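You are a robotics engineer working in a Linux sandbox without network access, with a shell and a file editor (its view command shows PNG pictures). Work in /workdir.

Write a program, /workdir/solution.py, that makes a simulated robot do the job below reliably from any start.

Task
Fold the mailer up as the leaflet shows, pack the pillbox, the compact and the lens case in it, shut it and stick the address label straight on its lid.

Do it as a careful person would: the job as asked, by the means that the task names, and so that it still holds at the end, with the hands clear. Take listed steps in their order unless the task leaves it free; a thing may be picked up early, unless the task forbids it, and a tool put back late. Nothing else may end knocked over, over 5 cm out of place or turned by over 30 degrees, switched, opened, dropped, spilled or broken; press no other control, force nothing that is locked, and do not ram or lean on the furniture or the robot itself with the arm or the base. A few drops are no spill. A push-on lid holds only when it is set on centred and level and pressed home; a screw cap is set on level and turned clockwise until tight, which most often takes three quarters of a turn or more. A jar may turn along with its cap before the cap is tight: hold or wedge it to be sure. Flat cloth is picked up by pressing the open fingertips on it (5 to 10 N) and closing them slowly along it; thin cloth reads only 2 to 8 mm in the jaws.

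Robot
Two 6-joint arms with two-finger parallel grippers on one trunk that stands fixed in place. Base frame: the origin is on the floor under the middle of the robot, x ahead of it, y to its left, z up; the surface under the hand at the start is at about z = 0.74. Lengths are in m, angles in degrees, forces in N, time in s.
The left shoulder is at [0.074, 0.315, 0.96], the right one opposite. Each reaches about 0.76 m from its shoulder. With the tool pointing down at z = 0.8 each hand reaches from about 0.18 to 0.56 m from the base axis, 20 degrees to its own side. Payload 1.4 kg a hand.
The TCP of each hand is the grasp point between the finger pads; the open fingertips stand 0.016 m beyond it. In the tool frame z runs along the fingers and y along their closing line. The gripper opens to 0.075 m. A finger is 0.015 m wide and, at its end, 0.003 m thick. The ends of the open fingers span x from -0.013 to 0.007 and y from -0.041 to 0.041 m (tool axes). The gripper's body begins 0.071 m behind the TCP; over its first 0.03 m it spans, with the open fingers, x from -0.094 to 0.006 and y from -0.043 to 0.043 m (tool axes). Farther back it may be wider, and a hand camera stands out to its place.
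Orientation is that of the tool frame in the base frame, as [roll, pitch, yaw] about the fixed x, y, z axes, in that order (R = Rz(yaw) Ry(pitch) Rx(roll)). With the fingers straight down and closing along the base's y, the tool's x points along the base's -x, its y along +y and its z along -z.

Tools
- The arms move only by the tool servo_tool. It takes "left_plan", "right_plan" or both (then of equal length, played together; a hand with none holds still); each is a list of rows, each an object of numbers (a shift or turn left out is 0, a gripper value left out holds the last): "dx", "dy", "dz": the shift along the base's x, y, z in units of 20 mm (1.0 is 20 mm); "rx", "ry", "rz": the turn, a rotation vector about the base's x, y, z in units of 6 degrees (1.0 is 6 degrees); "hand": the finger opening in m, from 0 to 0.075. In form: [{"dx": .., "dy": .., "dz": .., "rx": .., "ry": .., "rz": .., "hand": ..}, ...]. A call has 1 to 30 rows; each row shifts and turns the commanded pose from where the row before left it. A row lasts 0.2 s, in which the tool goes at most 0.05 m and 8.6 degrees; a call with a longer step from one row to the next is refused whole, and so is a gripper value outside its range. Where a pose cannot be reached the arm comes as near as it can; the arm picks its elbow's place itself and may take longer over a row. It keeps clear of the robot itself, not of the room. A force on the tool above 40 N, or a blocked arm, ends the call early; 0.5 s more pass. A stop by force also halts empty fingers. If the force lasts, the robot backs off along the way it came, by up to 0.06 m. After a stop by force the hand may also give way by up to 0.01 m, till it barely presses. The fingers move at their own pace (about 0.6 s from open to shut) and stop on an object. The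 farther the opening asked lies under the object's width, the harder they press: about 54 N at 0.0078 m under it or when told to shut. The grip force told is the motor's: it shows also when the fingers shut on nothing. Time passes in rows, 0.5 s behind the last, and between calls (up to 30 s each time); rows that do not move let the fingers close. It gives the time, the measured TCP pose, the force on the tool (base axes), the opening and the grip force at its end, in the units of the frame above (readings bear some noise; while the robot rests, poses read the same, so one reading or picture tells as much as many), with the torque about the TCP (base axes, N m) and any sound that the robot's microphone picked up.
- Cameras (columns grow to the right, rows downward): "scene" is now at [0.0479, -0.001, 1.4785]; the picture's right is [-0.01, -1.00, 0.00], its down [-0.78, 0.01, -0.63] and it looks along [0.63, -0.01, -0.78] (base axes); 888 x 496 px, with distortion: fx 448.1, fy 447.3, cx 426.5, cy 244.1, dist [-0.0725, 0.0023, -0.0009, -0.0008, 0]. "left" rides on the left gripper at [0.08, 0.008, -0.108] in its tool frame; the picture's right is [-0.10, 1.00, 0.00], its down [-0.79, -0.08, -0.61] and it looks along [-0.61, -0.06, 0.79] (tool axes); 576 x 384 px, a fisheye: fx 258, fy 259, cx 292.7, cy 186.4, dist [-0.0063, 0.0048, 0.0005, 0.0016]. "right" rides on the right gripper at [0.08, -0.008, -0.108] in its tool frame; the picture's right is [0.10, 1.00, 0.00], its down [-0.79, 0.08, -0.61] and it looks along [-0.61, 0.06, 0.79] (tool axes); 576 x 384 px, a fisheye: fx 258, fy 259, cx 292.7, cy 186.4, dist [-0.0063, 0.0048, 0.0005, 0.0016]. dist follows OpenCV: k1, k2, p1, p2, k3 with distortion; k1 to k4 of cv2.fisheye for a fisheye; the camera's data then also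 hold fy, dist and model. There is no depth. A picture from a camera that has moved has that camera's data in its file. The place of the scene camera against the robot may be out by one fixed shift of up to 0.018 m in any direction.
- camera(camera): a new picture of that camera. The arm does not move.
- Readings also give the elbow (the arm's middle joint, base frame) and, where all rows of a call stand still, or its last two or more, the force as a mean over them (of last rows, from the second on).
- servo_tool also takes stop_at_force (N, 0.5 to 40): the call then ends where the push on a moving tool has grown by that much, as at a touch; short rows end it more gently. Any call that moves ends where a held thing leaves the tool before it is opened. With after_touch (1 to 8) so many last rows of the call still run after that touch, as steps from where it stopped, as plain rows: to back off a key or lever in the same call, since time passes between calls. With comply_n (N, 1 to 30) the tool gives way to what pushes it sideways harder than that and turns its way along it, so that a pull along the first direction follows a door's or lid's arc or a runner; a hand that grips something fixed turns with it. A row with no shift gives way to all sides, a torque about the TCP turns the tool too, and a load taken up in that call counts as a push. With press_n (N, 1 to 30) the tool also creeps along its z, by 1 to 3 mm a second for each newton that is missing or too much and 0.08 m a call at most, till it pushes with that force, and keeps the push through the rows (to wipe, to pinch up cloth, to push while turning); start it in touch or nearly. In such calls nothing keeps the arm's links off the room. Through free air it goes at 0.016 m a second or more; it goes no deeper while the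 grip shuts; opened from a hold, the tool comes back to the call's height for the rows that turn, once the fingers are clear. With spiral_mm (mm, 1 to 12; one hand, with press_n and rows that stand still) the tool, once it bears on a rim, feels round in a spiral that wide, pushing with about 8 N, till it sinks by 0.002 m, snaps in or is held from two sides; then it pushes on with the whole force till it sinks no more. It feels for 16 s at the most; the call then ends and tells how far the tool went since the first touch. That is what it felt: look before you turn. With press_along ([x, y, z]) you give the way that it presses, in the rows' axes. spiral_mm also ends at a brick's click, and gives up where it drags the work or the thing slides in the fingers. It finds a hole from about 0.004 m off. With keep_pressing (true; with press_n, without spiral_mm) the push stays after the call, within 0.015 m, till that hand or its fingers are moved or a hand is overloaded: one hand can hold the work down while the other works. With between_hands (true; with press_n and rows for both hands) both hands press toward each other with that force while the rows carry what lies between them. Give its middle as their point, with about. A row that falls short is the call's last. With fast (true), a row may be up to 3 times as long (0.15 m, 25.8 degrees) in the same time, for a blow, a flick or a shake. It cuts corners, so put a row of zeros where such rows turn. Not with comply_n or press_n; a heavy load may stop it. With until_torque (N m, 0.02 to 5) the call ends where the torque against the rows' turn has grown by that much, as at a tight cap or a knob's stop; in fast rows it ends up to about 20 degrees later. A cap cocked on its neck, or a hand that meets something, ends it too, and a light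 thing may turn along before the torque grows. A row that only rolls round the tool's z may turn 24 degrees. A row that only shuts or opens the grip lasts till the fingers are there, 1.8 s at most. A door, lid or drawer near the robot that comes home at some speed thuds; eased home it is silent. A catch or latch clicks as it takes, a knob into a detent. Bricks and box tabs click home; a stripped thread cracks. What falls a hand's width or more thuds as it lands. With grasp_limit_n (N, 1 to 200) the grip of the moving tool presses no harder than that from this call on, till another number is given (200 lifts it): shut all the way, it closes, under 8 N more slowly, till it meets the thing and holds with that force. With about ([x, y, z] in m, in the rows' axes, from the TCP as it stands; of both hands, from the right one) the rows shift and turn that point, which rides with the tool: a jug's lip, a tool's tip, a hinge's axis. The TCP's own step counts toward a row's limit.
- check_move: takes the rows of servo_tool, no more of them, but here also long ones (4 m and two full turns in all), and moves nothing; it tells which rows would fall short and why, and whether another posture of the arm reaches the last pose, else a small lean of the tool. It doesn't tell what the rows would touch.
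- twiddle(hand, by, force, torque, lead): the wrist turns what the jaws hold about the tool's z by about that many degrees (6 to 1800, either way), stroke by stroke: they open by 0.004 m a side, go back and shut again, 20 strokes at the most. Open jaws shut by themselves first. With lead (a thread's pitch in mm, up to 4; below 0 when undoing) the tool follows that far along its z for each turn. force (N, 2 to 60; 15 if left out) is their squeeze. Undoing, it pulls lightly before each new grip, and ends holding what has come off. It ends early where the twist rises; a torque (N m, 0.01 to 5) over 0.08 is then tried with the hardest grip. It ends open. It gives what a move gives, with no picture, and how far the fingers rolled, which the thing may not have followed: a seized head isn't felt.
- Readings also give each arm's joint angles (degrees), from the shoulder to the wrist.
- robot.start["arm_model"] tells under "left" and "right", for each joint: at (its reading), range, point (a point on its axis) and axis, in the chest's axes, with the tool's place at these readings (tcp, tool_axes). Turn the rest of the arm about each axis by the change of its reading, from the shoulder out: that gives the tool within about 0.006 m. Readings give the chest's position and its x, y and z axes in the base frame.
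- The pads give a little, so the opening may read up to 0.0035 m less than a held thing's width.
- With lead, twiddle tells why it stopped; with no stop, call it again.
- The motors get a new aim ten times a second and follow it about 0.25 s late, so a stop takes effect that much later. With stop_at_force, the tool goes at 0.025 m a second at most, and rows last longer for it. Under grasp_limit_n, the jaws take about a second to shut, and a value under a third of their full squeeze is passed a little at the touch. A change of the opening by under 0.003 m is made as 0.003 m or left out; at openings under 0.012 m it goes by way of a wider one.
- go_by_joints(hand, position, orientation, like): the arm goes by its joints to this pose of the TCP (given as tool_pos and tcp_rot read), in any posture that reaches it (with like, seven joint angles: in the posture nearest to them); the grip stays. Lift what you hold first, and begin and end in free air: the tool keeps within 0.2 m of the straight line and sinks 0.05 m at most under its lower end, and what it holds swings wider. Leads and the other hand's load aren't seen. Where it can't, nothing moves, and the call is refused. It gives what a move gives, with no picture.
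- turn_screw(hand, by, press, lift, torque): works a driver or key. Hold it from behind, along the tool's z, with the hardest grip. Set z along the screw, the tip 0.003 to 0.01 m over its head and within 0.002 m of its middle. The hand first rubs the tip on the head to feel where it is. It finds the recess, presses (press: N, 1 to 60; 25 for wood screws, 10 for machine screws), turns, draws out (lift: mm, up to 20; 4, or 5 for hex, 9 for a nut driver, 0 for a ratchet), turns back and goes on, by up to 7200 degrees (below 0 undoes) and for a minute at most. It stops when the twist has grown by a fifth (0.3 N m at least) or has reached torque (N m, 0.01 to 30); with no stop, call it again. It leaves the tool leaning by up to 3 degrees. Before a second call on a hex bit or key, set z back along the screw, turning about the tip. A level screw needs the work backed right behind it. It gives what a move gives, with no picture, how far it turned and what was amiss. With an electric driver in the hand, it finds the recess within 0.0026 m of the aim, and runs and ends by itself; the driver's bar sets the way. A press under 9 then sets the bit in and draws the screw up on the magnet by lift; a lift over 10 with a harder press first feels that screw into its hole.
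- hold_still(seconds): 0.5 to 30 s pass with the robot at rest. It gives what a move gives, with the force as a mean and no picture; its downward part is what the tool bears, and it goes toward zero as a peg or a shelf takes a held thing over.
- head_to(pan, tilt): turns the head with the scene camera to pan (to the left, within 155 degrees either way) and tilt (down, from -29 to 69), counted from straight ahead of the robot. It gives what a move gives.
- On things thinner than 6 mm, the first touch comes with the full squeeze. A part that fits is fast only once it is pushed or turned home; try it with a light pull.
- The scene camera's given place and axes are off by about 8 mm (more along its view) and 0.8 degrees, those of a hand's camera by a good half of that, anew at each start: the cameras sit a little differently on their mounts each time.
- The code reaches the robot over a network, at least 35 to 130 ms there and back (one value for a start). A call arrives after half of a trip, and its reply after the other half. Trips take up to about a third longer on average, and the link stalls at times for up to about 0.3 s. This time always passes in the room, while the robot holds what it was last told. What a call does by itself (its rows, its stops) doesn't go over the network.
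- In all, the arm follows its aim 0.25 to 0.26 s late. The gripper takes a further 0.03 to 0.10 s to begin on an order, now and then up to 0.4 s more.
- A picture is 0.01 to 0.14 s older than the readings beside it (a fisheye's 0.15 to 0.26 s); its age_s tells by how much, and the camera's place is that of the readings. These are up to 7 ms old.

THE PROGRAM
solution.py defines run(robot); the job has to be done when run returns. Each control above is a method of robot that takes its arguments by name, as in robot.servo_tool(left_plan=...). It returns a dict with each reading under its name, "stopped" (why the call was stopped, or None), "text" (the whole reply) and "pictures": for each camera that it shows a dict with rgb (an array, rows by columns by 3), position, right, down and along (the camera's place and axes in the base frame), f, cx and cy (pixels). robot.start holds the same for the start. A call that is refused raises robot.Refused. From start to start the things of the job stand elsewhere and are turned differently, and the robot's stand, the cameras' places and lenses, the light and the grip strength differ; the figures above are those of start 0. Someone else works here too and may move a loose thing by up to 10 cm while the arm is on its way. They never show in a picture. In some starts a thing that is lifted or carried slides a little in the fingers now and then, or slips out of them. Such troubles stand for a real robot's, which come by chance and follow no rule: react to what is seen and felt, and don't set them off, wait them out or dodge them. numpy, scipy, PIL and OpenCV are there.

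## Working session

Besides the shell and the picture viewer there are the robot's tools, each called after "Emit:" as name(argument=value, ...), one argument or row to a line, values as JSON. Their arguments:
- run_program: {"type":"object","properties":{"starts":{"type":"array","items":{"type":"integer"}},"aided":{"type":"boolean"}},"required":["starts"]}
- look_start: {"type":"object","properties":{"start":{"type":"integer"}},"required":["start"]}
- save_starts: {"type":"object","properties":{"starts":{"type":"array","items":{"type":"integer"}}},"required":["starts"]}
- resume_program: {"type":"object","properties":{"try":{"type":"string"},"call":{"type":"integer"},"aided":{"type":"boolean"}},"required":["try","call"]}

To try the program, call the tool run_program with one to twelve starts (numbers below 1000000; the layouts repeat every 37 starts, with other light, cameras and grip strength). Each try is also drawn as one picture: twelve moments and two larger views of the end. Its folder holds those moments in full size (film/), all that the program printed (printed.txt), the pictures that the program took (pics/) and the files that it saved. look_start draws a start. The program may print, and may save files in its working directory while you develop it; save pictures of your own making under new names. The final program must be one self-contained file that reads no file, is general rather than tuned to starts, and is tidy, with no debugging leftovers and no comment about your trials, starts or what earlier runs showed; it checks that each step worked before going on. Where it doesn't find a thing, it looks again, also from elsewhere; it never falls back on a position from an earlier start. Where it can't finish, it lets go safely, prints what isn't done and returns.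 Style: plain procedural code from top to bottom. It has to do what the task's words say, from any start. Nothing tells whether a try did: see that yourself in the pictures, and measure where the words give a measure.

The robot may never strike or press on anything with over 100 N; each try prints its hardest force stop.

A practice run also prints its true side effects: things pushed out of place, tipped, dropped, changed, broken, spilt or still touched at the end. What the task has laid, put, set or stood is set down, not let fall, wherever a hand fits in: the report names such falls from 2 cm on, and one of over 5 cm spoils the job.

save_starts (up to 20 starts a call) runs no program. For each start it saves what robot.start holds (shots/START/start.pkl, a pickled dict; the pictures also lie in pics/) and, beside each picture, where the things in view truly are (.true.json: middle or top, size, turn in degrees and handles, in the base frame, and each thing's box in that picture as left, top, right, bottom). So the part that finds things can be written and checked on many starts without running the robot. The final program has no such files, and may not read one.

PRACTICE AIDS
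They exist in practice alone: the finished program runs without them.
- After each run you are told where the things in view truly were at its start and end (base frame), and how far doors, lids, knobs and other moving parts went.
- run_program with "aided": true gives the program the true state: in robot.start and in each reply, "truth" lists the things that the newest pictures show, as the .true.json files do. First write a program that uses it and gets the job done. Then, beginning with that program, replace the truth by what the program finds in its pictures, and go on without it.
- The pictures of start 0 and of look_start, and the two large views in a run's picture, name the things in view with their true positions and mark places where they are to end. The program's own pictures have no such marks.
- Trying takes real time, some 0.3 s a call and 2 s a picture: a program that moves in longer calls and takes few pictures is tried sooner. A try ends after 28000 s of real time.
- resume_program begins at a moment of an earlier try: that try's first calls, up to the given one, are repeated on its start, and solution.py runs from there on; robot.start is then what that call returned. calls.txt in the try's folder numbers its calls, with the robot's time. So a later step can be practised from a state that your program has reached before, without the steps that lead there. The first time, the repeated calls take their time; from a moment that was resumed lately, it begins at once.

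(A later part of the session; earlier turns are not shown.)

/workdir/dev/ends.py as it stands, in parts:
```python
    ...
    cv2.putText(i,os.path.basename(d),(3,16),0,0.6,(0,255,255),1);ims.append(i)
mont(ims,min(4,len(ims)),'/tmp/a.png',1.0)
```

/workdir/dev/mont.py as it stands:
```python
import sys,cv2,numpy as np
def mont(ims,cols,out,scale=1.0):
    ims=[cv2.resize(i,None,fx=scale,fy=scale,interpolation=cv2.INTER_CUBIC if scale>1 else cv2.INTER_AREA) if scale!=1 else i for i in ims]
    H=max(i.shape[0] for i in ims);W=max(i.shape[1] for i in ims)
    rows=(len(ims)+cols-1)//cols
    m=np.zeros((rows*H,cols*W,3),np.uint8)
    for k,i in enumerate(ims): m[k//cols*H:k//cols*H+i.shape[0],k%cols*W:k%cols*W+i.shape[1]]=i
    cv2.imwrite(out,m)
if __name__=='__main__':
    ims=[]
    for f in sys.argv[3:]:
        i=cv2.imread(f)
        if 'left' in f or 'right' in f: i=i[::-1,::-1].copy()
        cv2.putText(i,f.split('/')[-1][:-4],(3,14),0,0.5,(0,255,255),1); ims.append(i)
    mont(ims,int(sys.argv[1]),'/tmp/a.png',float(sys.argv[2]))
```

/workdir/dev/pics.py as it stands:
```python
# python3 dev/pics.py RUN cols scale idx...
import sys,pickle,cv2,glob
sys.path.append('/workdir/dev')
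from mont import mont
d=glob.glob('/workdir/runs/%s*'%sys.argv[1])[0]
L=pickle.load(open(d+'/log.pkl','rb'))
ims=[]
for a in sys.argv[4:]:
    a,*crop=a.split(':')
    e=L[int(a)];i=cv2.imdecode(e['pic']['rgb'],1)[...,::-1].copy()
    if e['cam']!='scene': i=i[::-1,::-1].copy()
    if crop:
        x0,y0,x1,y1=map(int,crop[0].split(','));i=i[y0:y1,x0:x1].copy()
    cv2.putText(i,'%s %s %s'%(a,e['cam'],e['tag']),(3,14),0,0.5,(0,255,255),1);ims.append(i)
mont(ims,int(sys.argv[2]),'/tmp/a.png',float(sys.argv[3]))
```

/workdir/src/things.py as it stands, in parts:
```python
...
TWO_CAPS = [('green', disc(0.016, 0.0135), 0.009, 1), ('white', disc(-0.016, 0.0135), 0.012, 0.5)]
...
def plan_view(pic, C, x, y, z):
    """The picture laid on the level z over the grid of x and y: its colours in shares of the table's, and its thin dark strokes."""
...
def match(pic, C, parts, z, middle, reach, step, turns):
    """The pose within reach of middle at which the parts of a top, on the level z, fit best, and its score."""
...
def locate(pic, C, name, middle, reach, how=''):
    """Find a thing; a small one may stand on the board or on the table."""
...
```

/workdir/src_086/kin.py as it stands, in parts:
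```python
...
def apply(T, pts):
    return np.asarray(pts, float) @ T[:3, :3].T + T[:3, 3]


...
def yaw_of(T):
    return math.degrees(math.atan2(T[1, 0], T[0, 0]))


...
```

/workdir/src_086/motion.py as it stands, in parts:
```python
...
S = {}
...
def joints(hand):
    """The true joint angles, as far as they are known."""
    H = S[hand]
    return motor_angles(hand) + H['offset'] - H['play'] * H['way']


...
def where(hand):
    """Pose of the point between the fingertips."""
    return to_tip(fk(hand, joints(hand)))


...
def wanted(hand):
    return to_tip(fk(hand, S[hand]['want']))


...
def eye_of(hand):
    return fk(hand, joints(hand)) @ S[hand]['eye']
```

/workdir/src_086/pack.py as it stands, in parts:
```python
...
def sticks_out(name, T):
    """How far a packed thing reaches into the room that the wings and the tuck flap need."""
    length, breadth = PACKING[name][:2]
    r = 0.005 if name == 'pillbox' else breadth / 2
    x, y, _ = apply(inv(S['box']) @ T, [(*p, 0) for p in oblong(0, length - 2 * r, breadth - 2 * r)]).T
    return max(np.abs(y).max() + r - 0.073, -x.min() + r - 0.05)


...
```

```bash
cd /workdir && cat > dev/hov2.py <<'E'
exec(open('/workdir/dev/sl.py').read())
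cases=pickle.load(open('/workdir/dev/cases.pkl','rb'))
def load(e):
    S.clear();S.update(pickle.loads(pickle.dumps(e['S'])));S['reply']=e['r']
    return dict(e['pic'],rgb=cv2.imdecode(e['pic']['rgb'],1))
E
cat > dev/t30.py <<'E'
exec(open('/workdir/dev/hov2.py').read())
for run,k,kind,name,e,T in cases:
    if name!='lens case' or kind=='spot' and e['cam']=='scene' and k%4: continue
    pic=load(e);C=S['scene'] if e['cam']=='scene' else eye_of(e['cam'])
    out=[]
    for x in (-0.016,0.016):
        p=apply(T,(x,0,0.0085));line=np.arange(-0.006,0.0061,0.002)
        v=plan_view(pic,C,p[0]+line,p[1]+line,p[2]).reshape(-1,4);out.append(np.median(v,0)[:3])
    w=min(out,key=lambda c:c[1]/c[0]) 
    print(run,k,kind,e['cam'],'white %.2f %.2f %.2f  b/r %.2f'%(*w,w[2]/w[0]))
E
python3 dev/t30.py
```

```text
080_start38 72 spot scene white 1.44 1.76 2.41  b/r 1.67
080_start42 80 spot scene white 1.19 1.45 1.95  b/r 1.65
080_start43 64 spot scene white 1.38 1.68 2.26  b/r 1.64
080_start48 88 spot scene white 1.27 1.57 2.14  b/r 1.69
083_start38 96 hover left white 1.30 1.55 2.04  b/r 1.58
083_start38 100 packed scene white 1.24 1.57 2.22  b/r 1.79
083_start54 100 hover left white 0.98 1.14 1.47  b/r 1.50
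083_start54 104 packed scene white 1.26 1.61 2.29  b/r 1.82
086_start112 80 spot scene white 1.46 1.80 2.50  b/r 1.72
086_start112 88 spot scene white 1.46 1.80 2.50  b/r 1.72
086_start112 96 spot scene white 1.46 1.80 2.50  b/r 1.71
086_start112 97 hover left white 1.21 1.42 1.89  b/r 1.56
086_start112 101 packed scene white 1.31 1.68 2.39  b/r 1.82
086_start128 104 hover left white 0.99 1.16 1.51  b/r 1.53
086_start128 108 packed scene white 1.30 1.62 2.28  b/r 1.75
086_start130 88 spot scene white 1.30 1.59 2.21  b/r 1.70
086_start130 96 spot scene white 1.30 1.59 2.21  b/r 1.70
086_start130 97 hover left white 1.20 1.39 1.82  b/r 1.51
086_start130 101 packed scene white 1.23 1.51 2.08  b/r 1.69
086_start143 100 hover left white 0.38 0.56 0.81  b/r 2.12
086_start143 104 packed scene white 1.24 1.58 2.20  b/r 1.78
087_start118 95 hover left white 0.49 0.70 1.04  b/r 2.12
087_start118 100 spot scene white 0.61 0.91 1.15  b/r 1.89
087_start118 101 hover left white 0.48 0.68 1.02  b/r 2.12
087_start118 107 hover left white 0.48 0.69 1.02  b/r 2.14
087_start118 111 packed scene white 1.30 1.65 2.33  b/r 1.79
087_start120 100 hover left white 1.13 1.28 1.66  b/r 1.47
087_start120 104 packed scene white 1.19 1.48 2.08  b/r 1.75
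087_start133 94 hover left white 0.95 1.01 1.15  b/r 1.21
087_start133 98 packed scene white 1.33 1.64 2.26  b/r 1.70
087_start134 100 hover left white 1.03 1.18 1.49  b/r 1.45
087_start134 104 packed scene white 1.30 1.66 2.33  b/r 1.79
087_start138 108 hover left white 0.45 0.48 0.55  b/r 1.23
087_start138 114 hover left white 0.43 0.47 0.55  b/r 1.27
087_start138 120 hover left white 0.38 0.41 0.48  b/r 1.26
087_start147 104 hover left white 0.60 0.63 0.70  b/r 1.16
087_start147 110 hover left white 0.70 0.74 0.80  b/r 1.14
087_start147 116 hover left white 0.71 0.74 0.82  b/r 1.15
```

```bash
cd /workdir && for s in 118 120 133 134 138 147; do echo == $s; grep -E "TROUBLE|SAID (stopped|left hand|right hand)|hover|packed|on lid|put back" runs/087_start$s/log.txt | grep -v "held thing" | cut -c1-170; done; cat > dev/t31.py <<'E'
exec(open('/workdir/dev/hov2.py').read())
ims=[]
for run,k,kind,name,e,T in cases:
    if name!='lens case' or kind!='hover': continue
    pic=load(e);C=eye_of('left');line=np.arange(-0.06,0.06,0.0005)
    v=plan_view(pic,C,T[0,3]-line,T[1,3]-line,0.767)
    im=np.clip(v[...,:3]*110,0,255).astype(np.uint8).copy();cv2.putText(im,'%s %d'%(run[-8:],k),(3,14),0,0.5,(255,0,0),1);ims.append(im)
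mont(ims,6,'/tmp/a.png',1)
E
python3 dev/t31.py
```

```text
== 118
448/778 hover pillbox 1.91 [1. 1. 0.] 0.0
469/814 packed pillbox 1.89 [29.   1.6] -84.75000000000001 out -21.6
478/825 hover compact 2.32 [1. 2. 0.] 0.0
500/856 packed compact 2.05 [-6.6 29.1] -0.75 out -15.4
508/866 hover lens case 1.37 [22. -8.  0.] 99.0
515/879 TROUBLE the lens case was missed
535/903 hover lens case 1.37 [24. -9.  0.] 96.5
535/903 TROUBLE the lens case was moved
555/928 hover lens case 1.41 [0. 1. 0.] 1.5
574/957 packed lens case 1.66 [-12.3 -32.9] -91.10000000000001 out -9.1
727/1156 hover label 2.02 [-1.  0.  0.] -2.5 err [ 6.9 -0.2] 0
759/1214 on lid 4.81 [  4.7 -18.1] 0.4 err [-0.6 -0.2] 2
775/1240 on lid 4.88 [  2.7 -18.1] 1.9 err [-2.6 -0.2] 4
== 120
104/203 TROUBLE a flap was missed
127/239 TROUBLE a flap was missed
506/914 hover pillbox 1.58 [-9.  8.  0.] 0.0
530/956 packed pillbox 2.54 [ 32.2 -13.4] 87.00000000000001 out -10.0
537/966 hover compact 2.39 [-5.  6.  0.] 0.0
561/1002 packed compact 2.28 [-4.9 28.9] 1.6999999999999995 out -16.1
570/1014 hover lens case 1.89 [-4.  5.  0.] -0.5
593/1049 packed lens case 1.85 [-12.  -37.3] 95.05 out -4.7
750/1268 hover label 1.79 [-2.  3.  0.] -3.0 err [-11.8  -1.3] -4
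784/1332 on lid 5.21 [  2.8 -18.9] -0.1 err [3.  0.8] -2
800/1359 on lid 4.73 [  1.8 -18.9] -0.2 err [1.8 0.4] -2
== 133
446/765 hover pillbox 1.87 [-3. -1.  0.] 1.0
467/800 packed pillbox 2.72 [34.  -1.8] 90.4 out -22.2
476/810 hover compact 2.63 [-4.  1.  0.] 0.0
500/842 packed compact 1.86 [-5.2 28. ] 0.40000000000000063 out -16.8
509/853 hover lens case 1.41 [22. 10.  0.] -134.5
534/889 packed lens case 2.34 [-1.9 -9. ] -148.75 out -19.4
689/1089 hover label 1.59 [-4.  1.  0.] -0.5 err [-7.1 -2.1] -0
724/1149 on lid 3.32 [  6. -13.] 0.6 err [2.4 0.3] 0
740/1174 on lid 3.11 [  7.1 -13. ] 1.8 err [3.6 0. ] 2
== 134
61/104 SAID stopped in row 1 (left hand): the force on the tool passed its limit at 40 N (the readings are from after the stop); the commanded pose is now the measured on
84/147 SAID stopped in row 3 (left hand): the force on the tool passed its limit at 40 N (the readings are from after the stop); the commanded pose is now the measured on
91/156 TROUBLE the front wall has slipped from the fingers
114/192 TROUBLE a flap was missed
495/833 hover pillbox 1.93 [2. 2. 0.] -1.0
520/874 packed pillbox 2.71 [32.  -1.2] -90.7 out -22.6
527/882 hover compact 2.25 [6. 3. 0.] 0.0
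551/915 packed compact 1.78 [-10.1  27.4] -1.9999999999999993 out -11.9
558/924 hover lens case 1.83 [9. 0. 0.] -2.0
580/956 packed lens case 1.58 [-17.9 -23.3] 94.35000000000002 out -15.9
749/1178 hover label 2.05 [-8.  3.  0.] -0.0 err [-13.2  -0.9] -0
786/1241 on lid 5.64 [  6.9 -15. ] -0.4 err [-0.2  0.1] -1
802/1265 on lid 5.71 [  6.9 -15. ] -0.4 err [-0.4 -0.1] -1
== 138
92/166 TROUBLE a flap was missed
450/783 hover pillbox 2.07 [-3.  4.  0.] 1.0
475/823 packed pillbox 2.19 [30.9 -2.3] 88.6 out -21.4
482/832 hover compact 2.41 [5. 1. 0.] 0.0
493/851 TROUBLE the compact has slipped from the fingers
511/873 hover compact 2.77 [0. 3. 0.] 0.0
522/891 TROUBLE the compact has slipped from the fingers
542/915 hover compact 2.62 [3. 3. 0.] 0.0
562/943 packed compact 1.81 [-7.8 30.3] -2.35 out -14.2
571/955 hover lens case 1.14 [  4. -30.   0.] -142.0
571/955 TROUBLE the lens case was moved
590/979 hover lens case 1.09 [ 18. -28.   0.] -101.0
590/979 TROUBLE the lens case was moved
610/1004 hover lens case 1.06 [ 28. -28.   0.] -92.0
610/1004 TROUBLE the lens case was moved
== 147
97/195 SAID stopped in row 10 (left hand): the force on the tool passed its limit at 40 N (the readings are from after the stop); the commanded pose is now the measured o
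215/440 TROUBLE the front wall does not stay up
324/664 put back [17.2 15.2] 3.1499999999999995
542/1012 hover pillbox 1.79 [-3.  8.  0.] 179.0
565/1052 packed pillbox 2.56 [30.8 -7.6] 88.3 out -16.0
572/1062 hover compact 2.24 [-1.  5.  0.] 0.0
589/1090 packed compact 2.10 [-3.9 28. ] -0.2499999999999998 out -17.0
597/1101 hover lens case 1.32 [  3. -29.   0.] -161.5
597/1101 TROUBLE the lens case was moved
617/1127 hover lens case 1.32 [  2. -29.   0.] -159.5
617/1127 TROUBLE the lens case was moved
637/1154 hover lens case 1.33 [  1. -30.   0.] -163.0
637/1154 TROUBLE the lens case was moved
```

View /tmp/a.png

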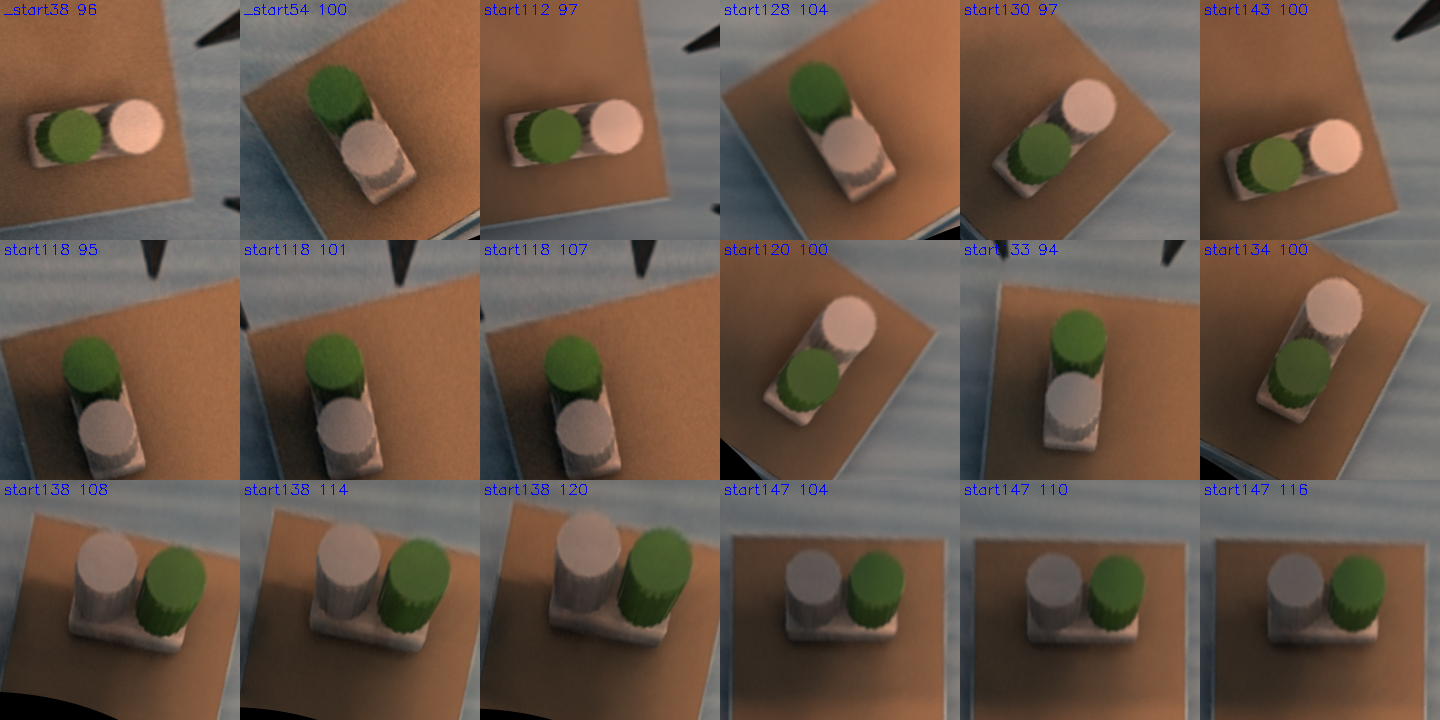

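```bash
cd /workdir && cat > dev/t32.py <<'E'
exec(open('/workdir/dev/hov2.py').read())
for run,k,kind,name,e,T in cases:
    if kind!='hover' or name=='label' or run<'083': continue
    pic=load(e);C=eye_of('left');P=S[name]
    if name=='lens case':
        F,sc=match(pic,C,TWO_CAPS[:1],P[2,3],P[:2,3],0.035,0.001,[yaw_of(P)])
    else:
        F,sc=locate(pic,C,name,P[:2,3],0.03,' close by')
    d=F[:3,3]-C[:3,3];W=where('left')
    print(run,k,name[:4],'at',T[:2,3]*1000,'hover err',(F-T)[:2,3]*1000,'scene err',(P-T)[:2,3]*1000,'elev %.0f h %.0f dir %.0f'%(np.degrees(np.arctan2(-d[2],np.hypot(*d[:2]))),-d[2]*1000,np.degrees(np.arctan2(d[1],d[0]))),'q',np.degrees(joints('left')).round(),'way',S['left']['way'],'off',(W-wanted('left'))[:3,3]*1000)
E
python3 dev/t32.py | cut -c1-250
```

```text
083_start38 80 pill at [578.8 261.4] hover err [-3.8  8.6] scene err [-3.8  1.6] elev 46 h 118 dir -87 q [-0. 63. 45. 69. 25. 83.] way [-1.   1.  -1.  -1.   1.   0.8] off [-1.2  0.3 -1.4]
083_start38 88 comp at [498.8 250.4] hover err [-10.8   6.6] scene err [-4.8  0.6] elev 46 h 120 dir -17 q [ -6.  30. 106.  19.   4.   8.] way [-1.  1.  1.  1. -1. -1.] off [-3.9  1.2 -1. ]
083_start38 96 lens at [419.8 238.4] hover err [-5.8  8.6] scene err [-4.8  0.6] elev 46 h 118 dir -83 q [ -4.  25. 113.  36.  25.  75.] way [-1.  1. -1.  1.  1.  1.] off [-1.2  0.6 -1.2]
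083_start54 80 pill at [680.  265.7] hover err [2.  4.3] scene err [-1.   0.3] elev 29 h 83 dir 29 q [ -7.  70.  37.  42. -22. -32.] way [ 1.  1. -1.  1. -1.  1.] off [-3.5  0.1 -7.1]
083_start54 84 pill at [402.  166.7] hover err [ 5.  -0.7] scene err [-2.   0.3] elev 41 h 115 dir -6 q [-23.  19. 125.  11.  -9. -18.] way [-1.  1.  1. -1. -1. -1.] off [-1.1  0.1 -0.9]
083_start54 92 comp at [638.  333.7] hover err [-2.   3.3] scene err [-2.   1.3] elev 41 h 113 dir -16 q [ 5. 64. 45. 47.  8. 18.] way [-1.  1. -1.  1. -1. -1.] off [-5.1  0.2 -5.6]
083_start54 100 lens at [596.  401.7] hover err [-1.   4.3] scene err [-0.   2.3] elev 43 h 117 dir 33 q [  9.  54.  62.  39. -11. -22.] way [-1.  1. -1.  1. -1. -1.] off [-0.5 -0.8  0.6]
086_start112 81 pill at [577.6 261.2] hover err [-5.6  7.8] scene err [-3.6  1.8] elev 44 h 115 dir -89 q [ 0. 62. 45. 69. 26. 84.] way [ 1.  1. -1.  1.  1.  1.] off [-1.4 -0.8  1.5]
086_start112 89 comp at [497.6 250.2] hover err [-10.6   5.8] scene err [-4.6  0.8] elev 44 h 116 dir -17 q [ -6.  30. 106.  19.   4.   8.] way [-1. -1.  1.  1. -1. -1.] off [-3.6 -2.4 -0. ]
086_start112 97 lens at [418.6 238.2] hover err [-4.6  6.8] scene err [-4.6 -0.2] elev 43 h 112 dir -84 q [ -4.  25. 113.  36.  25.  75.] way [-1.  1. -1.  1.  1.  1.] off [-2.9  0.  -2.5]
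086_start128 78 pill at [679.1 265.8] hover err [1.9 2.2] scene err [-1.1  0.2] elev 32 h 86 dir 25 q [ -7.  69.  38.  41. -23. -32.] way [ 1.  1. -1.  1. -1. -1.] off [-0.   0.6 -0.2]
086_start128 82 pill at [400.1 167.8] hover err [-0.1  0.2] scene err [-3.1  0.2] elev 42 h 113 dir -8 q [-24.  19. 126.  11. -10. -20.] way [-1.  1.  1. -1. -1. -1.] off [ 0.1  1.3 -0.7]
086_start128 88 pill at [424.1 146.8] hover err [-0.1  2.2] scene err [-1.1  0.2] elev 44 h 115 dir -97 q [-18.  31. 104.  37.  25.  72.] way [-1.  1.  1.  1.  1.  1.] off [ 0.5 -0.3  1.6]
086_start128 96 comp at [637.1 333.8] hover err [-0.1  3.2] scene err [-2.1  2.2] elev 42 h 111 dir -20 q [ 5. 64. 45. 47.  8. 18.] way [-1.  1.  1. -1.  1.  1.] off [-4.2 -0.5 -4.7]
086_start128 104 lens at [595.1 401.8] hover err [0.9 3.2] scene err [-0.1  3.2] elev 43 h 113 dir 27 q [ 10.  54.  63.  39. -10. -22.] way [-1.  1.  1. -1. -1. -1.] off [ 0.9  1.2 -0.1]
086_start130 80 pill at [598.2 353.4] hover err [-5.2  8.6] scene err [5.8 0.6] elev 45 h 111 dir -49 q [ 9. 61. 48. 54. 21. 50.] way [-1.  1.  1. -1.  1.  1.] off [ 1.9 -0.2  2.9]
086_start130 89 comp at [542.2 296.4] hover err [-7.2  7.6] scene err [3.8 1.6] elev 44 h 109 dir -18 q [ 1. 40. 89. 26.  7. 15.] way [-1. -1.  1. -1. -1. -1.] off [ 0.5 -0.7 -0.7]
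086_start130 97 lens at [486.2 239.4] hover err [-4.2  7.6] scene err [2.8 2.6] elev 43 h 109 dir -50 q [ -4.  32. 102.  27.  17.  39.] way [-1.  1. -1.  1.  1.  1.] off [-2.1  0.2 -1.4]
086_start143 80 pill at [634.6 348.7] hover err [-14.6  14.3] scene err [-13.6   4.3] elev 45 h 119 dir -69 q [ 9. 68. 35. 65. 25. 82.] way [ 1. -1. -1.  1.  1.  1.] off [ 1.4 -0.  -0.4]
086_start143 84 pill at [415.6 131.7] hover err [-10.6   1.3] scene err [-8.6 -0.7] elev 43 h 116 dir -1 q [-29.  23. 119.  14. -11. -24.] way [-1.  1. -1.  1.  1. -1.] off [ 0.4 -2.3 -0. ]
086_start143 92 comp at [557.6 327.7] hover err [-22.6   8.3] scene err [-15.6   2.3] elev 44 h 116 dir -14 q [ 5. 40. 90. 26.  9. 18.] way [ 1. -1.  1. -1.  1.  1.] off [-0.2 -0.5 -2.1]
086_start143 100 lens at [480.6 307.7] hover err [-16.6   8.3] scene err [-12.6   0.3] elev 45 h 119 dir -73 q [ 6. 34. 97. 43. 25. 77.] way [-1.  1. -1.  1.  1.  1.] off [-0.8  0.3  0.8]
087_start118 79 pill at [632.1 239.2] hover err [-11.1  10.8] scene err [-12.1   9.8] elev 44 h 117 dir 13 q [ -7.  59.  54.  43.  -9. -20.] way [-1.  1. -1.  1. -1.  1.] off [-1.7 -0.6 -0.3]
087_start118 87 comp at [614.1 317.2] hover err [-15.1  10.8] scene err [-16.1   8.8] elev 44 h 117 dir -16 q [ 4. 52. 68. 37.  8. 17.] way [-1. -1.  1.  1.  1.  1.] off [-5.5 -1.2 -3.3]
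087_start118 95 lens at [596.1 395.2] hover err [-18.1   9.8] scene err [-17.1   8.8] elev 45 h 118 dir 17 q [11. 49. 73. 32. -4. -8.] way [-1.  1.  1. -1. -1. -1.] off [-1.2  0.9 -0.3]
087_start118 101 lens at [594.1 400.2] hover err [-16.1   9.8] scene err [-19.1   7.8] elev 44 h 117 dir 14 q [12. 48. 75. 31. -2. -4.] way [ 1. -1.  1. -1.  1.  1.] off [-0.2  0.7 -0.9]
087_start118 107 lens at [594.1 400.2] hover err [-17.1  10.8] scene err [-18.1   8.8] elev 45 h 119 dir 13 q [12. 48. 74. 32. -2. -3.] way [-1.  1.  1.  1. -1. -1.] off [0.3 0.4 1.3]
087_start120 84 pill at [608.8 350.3] hover err [5.2 4.7] scene err [14.2 -3.3] elev 44 h 109 dir -39 q [ 7. 65. 41. 54. 17. 39.] way [-1. -1.  1. -1.  1.  1.] off [ 0.1 -0.3 -0. ]
087_start120 92 comp at [564.8 284.3] hover err [4.2 3.7] scene err [ 9.2 -2.3] elev 43 h 109 dir -19 q [-1. 46. 78. 30.  7. 13.] way [-1.   1.   1.  -1.   0.8  1. ] off [ 1.9  0.5 -0.5]
087_start120 100 lens at [519.8 217.3] hover err [5.2 4.7] scene err [ 9.2 -0.3] elev 43 h 109 dir -42 q [-8. 39. 90. 27. 12. 26.] way [-1. -1.  1.  1.  1.  1.] off [ 3.1 -0.7  0.8]
087_start133 78 pill at [484.1 270.1] hover err [-2.1  1.9] scene err [0.9 2.9] elev 44 h 122 dir -9 q [ -3.  28. 109.  17.   1.   2.] way [-1.  1. -1.  1. -1.  1.] off [-1.3  0.7  0.5]
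087_start133 86 comp at [492.1 350.1] hover err [-5.1  2.9] scene err [-1.1  1.9] elev 44 h 123 dir -18 q [  9.  30. 105.  21.  10.  22.] way [-1. -1.  1.  1.  1.  1.] off [-0.4  0.3  0.3]
087_start133 94 lens at [499.1 430.1] hover err [-5.1  1.9] scene err [-0.1  1.9] elev 44 h 122 dir -4 q [18. 35. 98. 23.  9. 19.] way [-1.  1. -1. -1.  1. -1.] off [-0.  -0.1 -0.2]
087_start134 84 pill at [564.2 470.9] hover err [6.8 1.1] scene err [ 4.8 -0.9] elev 43 h 113 dir -29 q [21. 56. 58. 47. 19. 44.] way [-1.  1. -1. -1.  1.  1.] off [ 1.  -1.7  0.7]
087_start134 92 comp at [528.2 398.9] hover err [9.8 3.1] scene err [3.8 0.1] elev 42 h 112 dir -17 q [14. 40. 88. 29. 12. 26.] way [-1.  1.  1. -1.  1.  1.] off [-0.8  0.3 -1.6]
087_start134 100 lens at [493.2 327.9] hover err [10.8  1.1] scene err [2.8 0.1] elev 42 h 114 dir -30 q [  7.  32. 102.  24.  15.  32.] way [-1.  1.  1. -1.  1.  1.] off [-1.6  0.2  1.1]
087_start138 80 pill at [551.9 351.5] hover err [6.1 0.5] scene err [ 9.1 -3.5] elev 42 h 108 dir 78 q [  1.  56.  59.  59. -25. -76.] way [-1.  1. -1.  1.  1.  1.] off [ 0.5 -1.1  0.7]
087_start138 88 comp at [630.9 338.5] hover err [11.1 -4.5] scene err [ 6.1 -5.5] elev 42 h 108 dir -17 q [ 5. 65. 43. 48.  9. 17.] way [-1.   1.  -1.  -1.  -0.9 -1. ] off [1.3 0.5 0.2]
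087_start138 94 comp at [567.9 291.5] hover err [ 5.1 -1.5] scene err [ 5.1 -4.5] elev 43 h 108 dir -16 q [-0. 46. 79. 30.  7. 13.] way [-1.  1.  1. -1.  1.  1.] off [-1.6 -0.8 -0.8]
087_start138 100 comp at [561.9 263.5] hover err [ 2.1 -0.5] scene err [-0.9 -3.5] elev 43 h 108 dir -16 q [-4. 44. 84. 26.  5. 10.] way [ 1.  1. -1.  1.  1.  1.] off [-0.2  0.4 -1.1]
087_start138 108 lens at [709.9 325.5] hover err [ 12.1 -14.5] scene err [ 8.1 -8.5] elev 30 h 76 dir -18 q [ 4. 74. 32. 33. 11. 12.] way [-1.  1. -1.  1. -1. -1.] off [3.5 1.5 4. ]
087_start138 114 lens at [709.9 325.5] hover err [ 15.1 -18.5] scene err [ 8.1 -8.5] elev 28 h 73 dir -19 q [ 4. 74. 32. 34. 11. 13.] way [-1. -1. -1. -1. -1. -1.] off [-0.7  0.1 -1.2]
087_start138 120 lens at [709.9 325.5] hover err [20.1 -6.5] scene err [ 8.1 -8.5] elev 27 h 71 dir -14 q [ 4. 73. 33. 33. 11. 13.] way [-1. -1.  1.  1.  1.  1.] off [ 0.  -0.5 -3.3]
087_start147 88 pill at [492.9 320.6] hover err [7.1 7.4] scene err [10.1 -0.6] elev 42 h 114 dir -96 q [ 8. 47. 76. 62. 26. 98.] way [-1.  1.  1.  1.  1.  1.] off [-4.1 -0.4 -1.5]
087_start147 96 comp at [572.9 322.6] hover err [7.1 1.4] scene err [ 8.1 -3.6] elev 42 h 116 dir -19 q [ 3. 48. 75. 33.  8. 17.] way [-1.  1.  1. -1.  1.  1.] off [ 0.8  0.2 -0.3]
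087_start147 104 lens at [652.9 323.6] hover err [10.1 -1.6] scene err [11.1 -4.6] elev 36 h 100 dir -6 q [ 2. 64. 47. 37.  2.  3.] way [-1.  1. -1. -1. -1.  1.] off [ 0.7 -0.3 -1. ]
087_start147 110 lens at [652.9 323.6] hover err [ 8.1 -2.6] scene err [11.1 -4.6] elev 36 h 102 dir -6 q [ 2. 64. 47. 38.  2.  3.] way [-1.  1.  1.  1.  1.  1.] off [-0.9 -1.7  0. ]
087_start147 116 lens at [652.9 323.6] hover err [ 8.1 -2.6] scene err [11.1 -4.6] elev 36 h 101 dir -7 q [ 2. 64. 47. 37.  2.  4.] way [ 1. -1.  1.  1. -1. -1.] off [-1.4 -0.4 -1.6]
```

```bash
cd /workdir && for s in 118 120 133 134 138 147; do echo "=== $s"; awk '/===== raising the back/{p=1} /===== lifting the right/{p=0} p' runs/087_start$s/log.txt | grep -v "=====\|work place\|turning" | cut -c1-150 | head -34; done
```

```text
=== 118
55/94 front hand ['-2.15', '0.42']
57/99 look 18 q 0.61/0.61 err [-0.1 -0.3] 2
64/113 squeezed 0.0683 1.0
74/133 squeezed 0.0609 -5.7
80/145   pic 19 scene  | box 448 -109 -27 tilt 0
80/145 look 19 q 0.66/0.66 err [-0.4 -0.9] 2 front=28()
91/163 clamped a flap 0.0028 17.5
92/163   pic 20 scene  | front=89 box 452 -107 -28 tilt 0
92/163 look 20 q 0.55/0.55 err [-2.1 -0.3] 2
92/163 grasp -101.1 32.8 at 90.3 0.0028
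96/170   pic 21 scene  | front=76 box 373 -11 -3 tilt 1
96/170 look 21 q 0.65/0.65 err [-5.3 -2.2] 2
96/170 grasp -104.9 32.8 at 77.1 0.0028
125/226   pic 22 scene  | back=66 box 375 -7 -2 tilt 2
125/226 look 22 q 0.57/0.57 err [-6.7 -1.5] 1 back=63(66)
126/226 look 23 q 0.57/0.57 err [-5.9 -1.5] 1
126/226 grasp -106.2 35.1 at 77.4 0.0028
130/233   pic 24 scene  | box 423 -18 -2 tilt 2
130/233 look 24 q 0.57/0.57 err [-5.1  0.1] 1
130/233 grasp -106.1 34.5 at 77.7 0.0028
136/250   pic 25 scene  | box 419 -17 -3 tilt 0
136/250 look 25 q 0.58/0.58 err [-3.6 -0.3] 2 back=62() front=59()
158/294   pic 26 scene  | rfe=-42 lfe=-42
158/294 look 26 q 0.62/0.62 err [-3.6 -0.5] 2 front=94() back=62() lfe=-44(-42) rfe=-42(-42)
=== 120
55/101 front hand ['0.27', '0.35']
57/105 look 18 q 0.60/0.60 err [0. 0.] -2
64/118 squeezed 0.0668 1.8
74/140 squeezed 0.0629 -2.3
80/153   pic 19 scene  | front=25
80/153 look 19 q 0.67/0.67 err [0.5 0.4] -2 front=21(25)
82/158 look 20 q 0.63/0.63 err [0.5 0.4] -2
88/171 squeezed 0.0578 -3.9
94/185   pic 21 scene  | front=35 box 396 -104 -6 tilt 0
94/185 look 21 q 0.64/0.64 err [0.9 0.4] -2 front=32(35)
104/203 clamped a flap 0.0077 7.5
104/203 TROUBLE a flap was missed
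105/203   pic 22 scene trouble | front=77 box 403 -101 -7 tilt 0
116/219   pic 23 scene  | front=44 box 421 -103 -5 tilt 0
116/219 look 23 q 0.60/0.28 err [ 2.4 -0.8] -2 front=41(44) back=-0()
116/219 front hand ['0.10', '0.37']
127/239 clamped a flap 0.0062 7.5
127/239 TROUBLE a flap was missed
128/239   pic 24 scene trouble | front=79 box 433 -101 -7 tilt 0
139/256   pic 25 scene  | front=48 box 450 -97 -4 tilt 0
139/256 look 25 q 0.53/0.28 err [ 2.7 -1.5] -1 front=44(48) back=-1()
139/256 front hand ['-0.47', '0.22']
148/273 clamped a flap 0.0031 6.4
149/273   pic 26 scene  | front=90 box 444 -97 -3 tilt 0
149/273 look 26 q 0.55/0.55 err [-0.1 -0.7] -2
149/273 grasp -96.1 35.0 at 91.5 0.0031
153/280   pic 27 scene  | front=75 box 378 -39 0 tilt 1
153/280 look 27 q 0.53/0.53 err [1.3 1.6] -1
153/280 grasp -98.7 34.7 at 77.2 0.0032
182/338   pic 28 scene  | back=66 box 375 -37 1 tilt 1
182/338 look 28 q 0.64/0.64 err [2.2 2.1] -2 back=64(66)
183/338 look 29 q 0.64/0.64 err [1.9 2.2] -2
183/338 grasp -99.5 35.9 at 78.5 0.0025
187/346   pic 30 scene  | box 429 -46 2 tilt 2
=== 133
54/92 front hand ['0.29', '0.36']
56/97 look 18 q 0.72/0.72 err [-0.   0.2] 0
63/110 squeezed 0.07 2.8
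72/129 squeezed 0.0612 -5.1
78/144   pic 19 scene  | box 362 0 4 tilt 0
78/144 look 19 q 0.76/0.76 err [0.7 0.5] 0 front=26()
89/162 clamped a flap 0.0028 14.8
90/162   pic 20 scene  | front=90 box 358 -2 4 tilt 0
90/162 look 20 q 0.76/0.76 err [-1.8  0.5] -0
90/162 grasp -101.5 32.5 at 91.4 0.0028
94/168   pic 21 scene  | front=76 box 369 -20 -1 tilt 1
94/168 look 21 q 0.65/0.65 err [-1.8  0.2] 0
94/168 grasp -103.4 31.7 at 77.5 0.0028
123/224   pic 22 scene  | back=66 box 368 -18 -1 tilt 1
123/224 look 22 q 0.63/0.63 err [-2.4  0.5] -0 back=64(66)
124/224 look 23 q 0.64/0.64 err [-2.1  0.7] -0
124/224 grasp -103.2 33.9 at 78.0 0.0028
128/231   pic 24 scene  | box 423 -22 0 tilt 1
128/231 look 24 q 0.63/0.63 err [-1.8  1.4] -1
128/231 grasp -102.5 33.9 at 77.9 0.0028
134/247   pic 25 scene  | box 419 -22 -1 tilt 0
134/247 look 25 q 0.65/0.65 err [0.2 0.7] -0 back=60() front=59()
156/290   pic 26 scene  | rfe=-42 lfe=-42
156/290 look 26 q 0.69/0.69 err [0.2 0.7] -0 front=94() back=60() lfe=-42(-42) rfe=-42(-42)
=== 134
52/91 front hand ['0.28', '0.13']
54/96 look 18 q 0.63/0.63 err [-0.3  0.2] -1
61/104 SAID stopped in row 1 (left hand): the force on the tool passed its limit at 40 N (the readings are from after the stop); the commanded pose is
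62/105 squeezed 0.0666 2.4
72/123 squeezed 0.0588 -4.5
78/136   pic 19 scene  | box 378 36 14 tilt 0
78/136 look 19 q 0.67/0.67 err [0.1 0.6] -1 front=28()
84/147 SAID stopped in row 3 (left hand): the force on the tool passed its limit at 40 N (the readings are from after the stop); the commanded pose is
86/149 clamped a flap 0.0026 55.1
87/149   pic 20 scene  | front=78 box 403 6 14 tilt 0
87/149 look 20 q 0.51/0.22 err [-4.  -0.8] 0
87/149 grasp -110.3 35.0 at 81.3 0.0026
91/156   pic 21 scene  | front=75 box 374 2 3 tilt 3
91/156 look 21 q 0.58/0.58 err [-1.2  0.9] -1
91/156 grasp -119.7 30.4 at 75.5 0.0022
91/156 TROUBLE the front wall has slipped from the fingers
92/156   pic 22 scene trouble |
103/173   pic 23 scene  | box 393 -2 3 tilt 0
103/173 look 23 q 0.59/0.59 err [-1.1 -0.4] -1 front=40() back=1()
103/173 front hand ['0.43', '0.38']
114/192 clamped a flap 0.0063 9.2
114/192 TROUBLE a flap was missed
115/192   pic 24 scene trouble | front=78 box 400 -9 4 tilt 0
126/208   pic 25 scene  | box 414 -8 3 tilt 0
126/208 look 25 q 0.52/0.52 err [-1.3 -0.2] -1 front=44() back=1()
126/208 front hand ['0.46', '0.27']
136/226 clamped a flap 0.0041 6.0
137/226   pic 26 scene  | front=87 box 411 -11 4 tilt 0
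137/226 look 26 q 0.49/0.49 err [-0.6 -0.4] -0
137/226 grasp -102.3 36.1 at 91.2 0.0041
141/232   pic 27 scene  | front=75 box 364 0 1 tilt 1
141/232 look 27 q 0.71/0.71 err [-1.7 -0.7] -1
141/232 grasp -105.9 36.1 at 76.7 0.0026
169/287   pic 28 scene  | back=66 box 360 1 1 tilt 1
=== 138
56/97 front hand ['0.43', '-1.00']
58/101 look 18 q 0.57/0.57 err [-0.4 -0.3] -2
65/114 squeezed 0.0676 4.0
75/135 squeezed 0.0593 2.3
81/148   pic 19 scene  | front=35
81/148 look 19 q 0.58/0.58 err [ 1.2 -0.5] -2 front=31(35)
92/166 clamped a flap 0.0068 7.9
92/166 TROUBLE a flap was missed
93/166   pic 20 scene trouble | front=79 box 447 104 15 tilt 0
104/182   pic 21 scene  | front=45 box 465 108 13 tilt 0
104/182 look 21 q 0.48/0.48 err [-2.  -1.2] -2 front=45(45) back=1()
104/182 front hand ['0.31', '-1.48']
113/198 clamped a flap 0.0059 7.6
114/198   pic 22 scene  | front=80 box 470 106 13 tilt 0
114/198 look 22 q 0.44/0.44 err [-0.5 -2.1] -1
114/198 grasp -103.3 35.9 at 90.5 0.0059
118/205   pic 23 scene  | front=76 box 365 22 2 tilt 1
118/205 look 23 q 0.68/0.68 err [-4.9  0. ] -1
118/205 grasp -105.5 35.2 at 76.9 0.0025
144/258   pic 24 scene  | back=67 box 359 19 2 tilt 1
144/258 look 24 q 0.55/0.55 err [-4.6  0.1] -2 back=65(67)
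145/258 look 25 q 0.55/0.55 err [-4.6 -0.1] -1
145/258 grasp -106.2 35.9 at 78.2 0.0025
149/265   pic 26 scene  | box 416 17 2 tilt 1
149/265 look 26 q 0.50/0.50 err [-3.6 -1.2] -2
149/265 grasp -106.9 35.3 at 77.7 0.0025
155/281   pic 27 scene  | box 406 15 2 tilt 0
155/281 look 27 q 0.51/0.51 err [-2.7 -0.3] -2 back=63() front=59()
175/322   pic 28 scene  | lfe=-41 rfe=-41
175/322 look 28 q 0.58/0.58 err [-2.9 -0.5] -2 front=93() back=63() lfe=-42(-41) rfe=-40(-41)
=== 147
58/103 front hand ['0.29', '-2.59']
60/108 look 18 q 0.60/0.60 err [0.2 1.1] -2
67/122 squeezed 0.0589 -0.5
74/140 squeezed 0.0525 -7.7
80/154   pic 19 scene  | box 455 3 54 tilt 0
80/154 look 19 q 0.62/0.62 err [-0.3  1.1] -2 front=-3()
82/160 look 20 q 0.59/0.59 err [-0.1  1.6] -2
89/174 squeezed 0.0716 9.4
96/193 squeezed 0.0603 -1.4
97/195 SAID stopped in row 10 (left hand): the force on the tool passed its limit at 40 N (the readings are from after the stop); the commanded pose i
103/205   pic 21 scene  | box 457 6 53 tilt 0
103/205 look 21 q 0.63/0.63 err [-0.4  0.8] -2 front=-2()
105/211 look 22 q 0.58/0.58 err [-0.1  1.2] -2
112/224 squeezed 0.0426 -12.3
122/246 squeezed 0.0565 -2.8
128/259 look 23 q 0.63/0.63 err [-0.   0.6] -2 front=16()
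130/265   pic 24 scene  | front=20
130/265 look 24 q 0.61/0.61 err [0.2 1.4] -2
137/279 squeezed 0.0658 8.0
143/292 look 25 q 0.63/0.63 err [-0.1  0.9] -2 front=30()
149/305 clamped a flap 0.002 51.7
150/305   pic 26 scene  | front=85 back=4 box 450 10 53 tilt 4
150/305 look 26 q 0.53/0.53 err [1.  0.5] -2
150/305 grasp -90.6 37.0 at 89.8 0.002
154/314   pic 27 scene  | front=72 box 373 11 3 tilt 4
154/314 look 27 q 0.69/0.69 err [0.  3.3] -2
154/314 grasp -89.5 34.3 at 75.6 0.002
180/369   pic 28 scene  | back=66 box 386 12 5 tilt 5
180/369 look 28 q 0.46/0.46 err [-3.1  1. ] -0 back=60(66)
181/369 look 29 q 0.51/0.51 err [-0.7  2.4] -1
181/369 grasp -91.3 36.6 at 74.6 0.002
185/376   pic 30 scene  | box 430 10 3 tilt 5
185/376 look 30 q 0.45/0.45 err [0.8 0.9] -1
185/376 grasp -91.9 35.9 at 74.9 0.0023
```

```bash
cd /workdir && sed -n 108,124p runs/087_start144/calls.txt | cut -c1-330; python3 dev/pics.py 087_start144 3 2 19:280,150,580,380 20:280,150,580,380 23:280,150,580,380 24:280,150,580,380 25:280,150,580,380 26:280,150,580,380
```

```text
108 208.8 s servo_tool
109 212.0 s servo_tool
110 212.2 s camera
111 217.8 s servo_tool
112 218.9 s servo_tool
113 220.0 s servo_tool
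114 221.0 s servo_tool
115 223.7 s servo_tool
116 225.0 s servo_tool
117 226.2 s servo_tool
118 227.5 s servo_tool
119 228.8 s servo_tool
120 230.0 s servo_tool
121 230.2 s camera
122 231.5 s servo_tool
123 232.7 s servo_tool
124 234.2 s servo_tool
```

View /tmp/a.png

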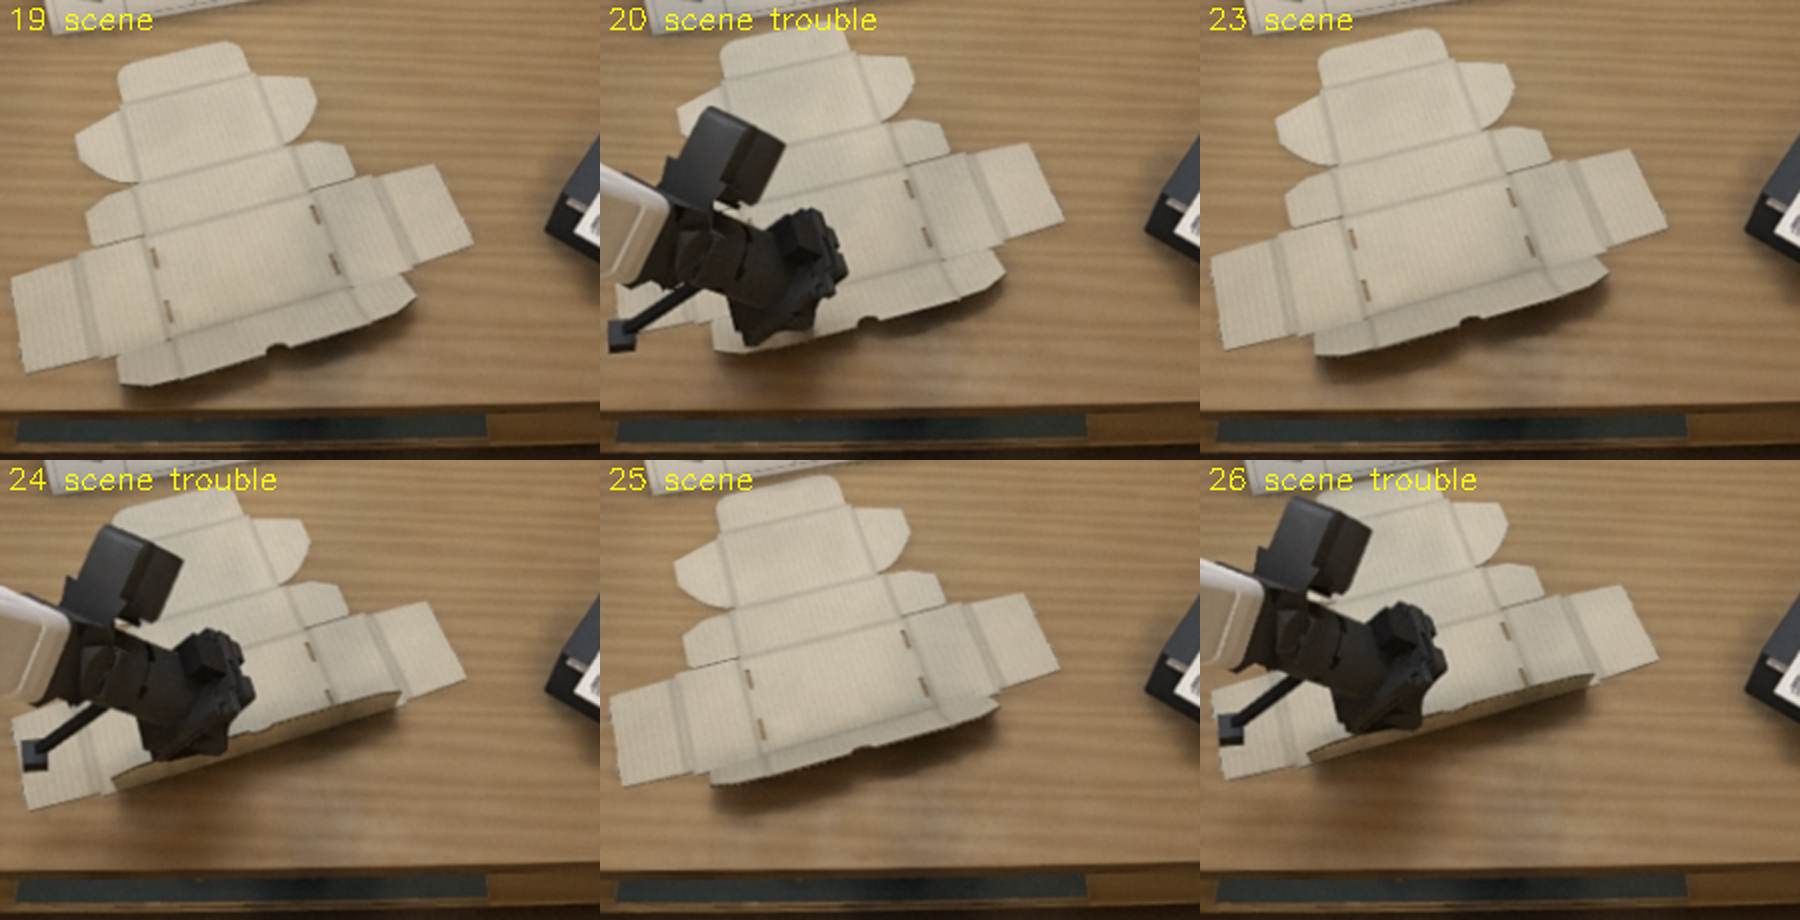

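```bash
cd /workdir && grep -H -E "clamped|taken" runs/08[0-7]*/log.txt | sed 's/runs\///; s/\/log.txt//' | awk '{k=$1; sub(/:.*/,"",k); $1=""; a[k]=a[k] " |" $0} END{for(k in a) print k a[k]}' | sort | sed 's/clamped //g; s/a flap/F/g; s/the tuck flap/T/g; s/an ear/E/g; s/the front wall/W/g' | cut -c1-230; diff <(sed -n '/^def take/,/^def room/p' src_083/erect.py) <(sed -n '/^def take/,/^def room/p' src/erect.py); grep -n "press_n\|grasp_limit" src/*.py | cut -c1-160
```

```text
080_start38 | taken 0.0029 6.1 | taken 0.0022 50.9 | taken 0.0022 51.6
080_start42 | taken 0.0026 51.5 | taken 0.0019 52.3 | taken 0.0019 52.0
080_start43 | taken 0.0029 11.6 | taken 0.0021 53.6 | taken 0.002 53.9
080_start48 | taken 0.007 7.0 | taken 0.0024 59.5 | taken 0.0021 58.5 | taken 0.0021 59.0
083_start38 | taken 0.0022 40.3 | taken 0.0022 51.0 | taken 0.0019 51.1
083_start54 | taken 0.0025 53.1 | taken 0.0022 52.8 | taken 0.0022 53.1
083_start56 | taken 0.0077 5.9 | taken 0.0069 7.1 | taken 0.0062 5.7
083_start69 | taken 0.0067 5.4 | taken 0.0052 5.5 | taken 0.0023 52.0
084_start54 | T 0.0022 53.3 | T 0.0022 53.0 | T 0.0022 52.8
086_start112 | F 0.002 50.7 | E 0.002 51.1 | F 0.002 50.7 | F 0.002 50.8 | W 0.0027 51.5 | T 0.002 51.4 | T 0.002 51.3 | T 0.002 50.7
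086_start128 | F 0.0029 17.3 | E 0.0022 52.8 | F 0.0022 52.7 | F 0.002 52.8 | T 0.0022 52.7 | T 0.0022 52.9 | T 0.0022 53.2
086_start130 | F 0.0054 5.3 | E 0.0021 52.0 | F 0.0021 52.4 | F 0.0021 51.8 | W 0.0027 52.4 | T 0.0021 52.2 | T 0.0021 52.0 | T 0.0021 52.0
086_start143 | F 0.0023 51.3 | E 0.0021 52.3 | F 0.0021 52.3 | F 0.002 51.8 | W 0.0026 51.8 | T 0.0021 52.3 | T 0.0021 52.2 | T 0.0021 51.9
087_start118 | F 0.0028 17.5 | E 0.0021 56.5 | F 0.0021 57.3 | F 0.0021 57.0 | T 0.0021 56.9 | T 0.0021 57.5 | T 0.0021 56.7
087_start120 | F 0.0077 7.5 | F 0.0062 7.5 | F 0.0031 6.4 | E 0.002 60.5 | F 0.002 59.8 | F 0.002 59.8 | T 0.002 59.9 | T 0.002 60.5 | T 0.002 60.3
087_start133 | F 0.0028 14.8 | E 0.002 58.6 | F 0.002 58.0 | F 0.002 58.1 | T 0.002 58.1 | T 0.002 57.9 | T 0.002 58.0
087_start134 | F 0.0026 55.1 | F 0.0063 9.2 | F 0.0041 6.0 | E 0.0022 57.0 | F 0.0022 57.4 | F 0.0019 57.1 | T 0.0022 56.8 | T 0.0022 57.5 | T 0.0022 57.2
087_start138 | F 0.0068 7.9 | F 0.0059 7.6 | E 0.0021 50.0 | F 0.0021 49.8 | F 0.0021 49.9
087_start144 | F 0.0 42.2 | F 0.0073 6.9 | F 0.007 10.9
087_start147 | F 0.002 51.7 | W 0.0026 52.2 | E 0.002 52.3 | F 0.002 52.4 | F 0.002 51.6
12,14c12
<     note('taken', width(hand), S['reply'][hand + '_grip_force'])  #dev
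<     if not 0.0008 < width(hand) < 0.006:
<         raise Failed('a flap was missed')
---
>     clamp(hand, 'a flap')
src/erect.py:75:        stay(hand, 1, 0.042, grasp_limit_n=13)
src/erect.py:80:        play(hand, [(jaws(flap, x, 0.002, -43, WIDE / 2), WIDE, (0, 0, -10))], 0.12, grasp_limit_n=200)
src/erect.py:467:    stay(other, 3, 0.0, grasp_limit_n=25)
src/label.py:81:    move(0.02, 3, dict(grasp_limit_n=200), right=close)
src/motion.py:219:    stay(hand, 3, grip, grasp_limit_n=200)
src/motion.py:234:            stay(hand, 3, 0.0, grasp_limit_n=200)
src/pack.py:63:    stay('left', 2, 0.0, grasp_limit_n=15)
src/pack.py:75:    move(rest=2, options=dict(grasp_limit_n=200), left=(None, min(size + 0.006, WIDE), NO_PUSH))
```

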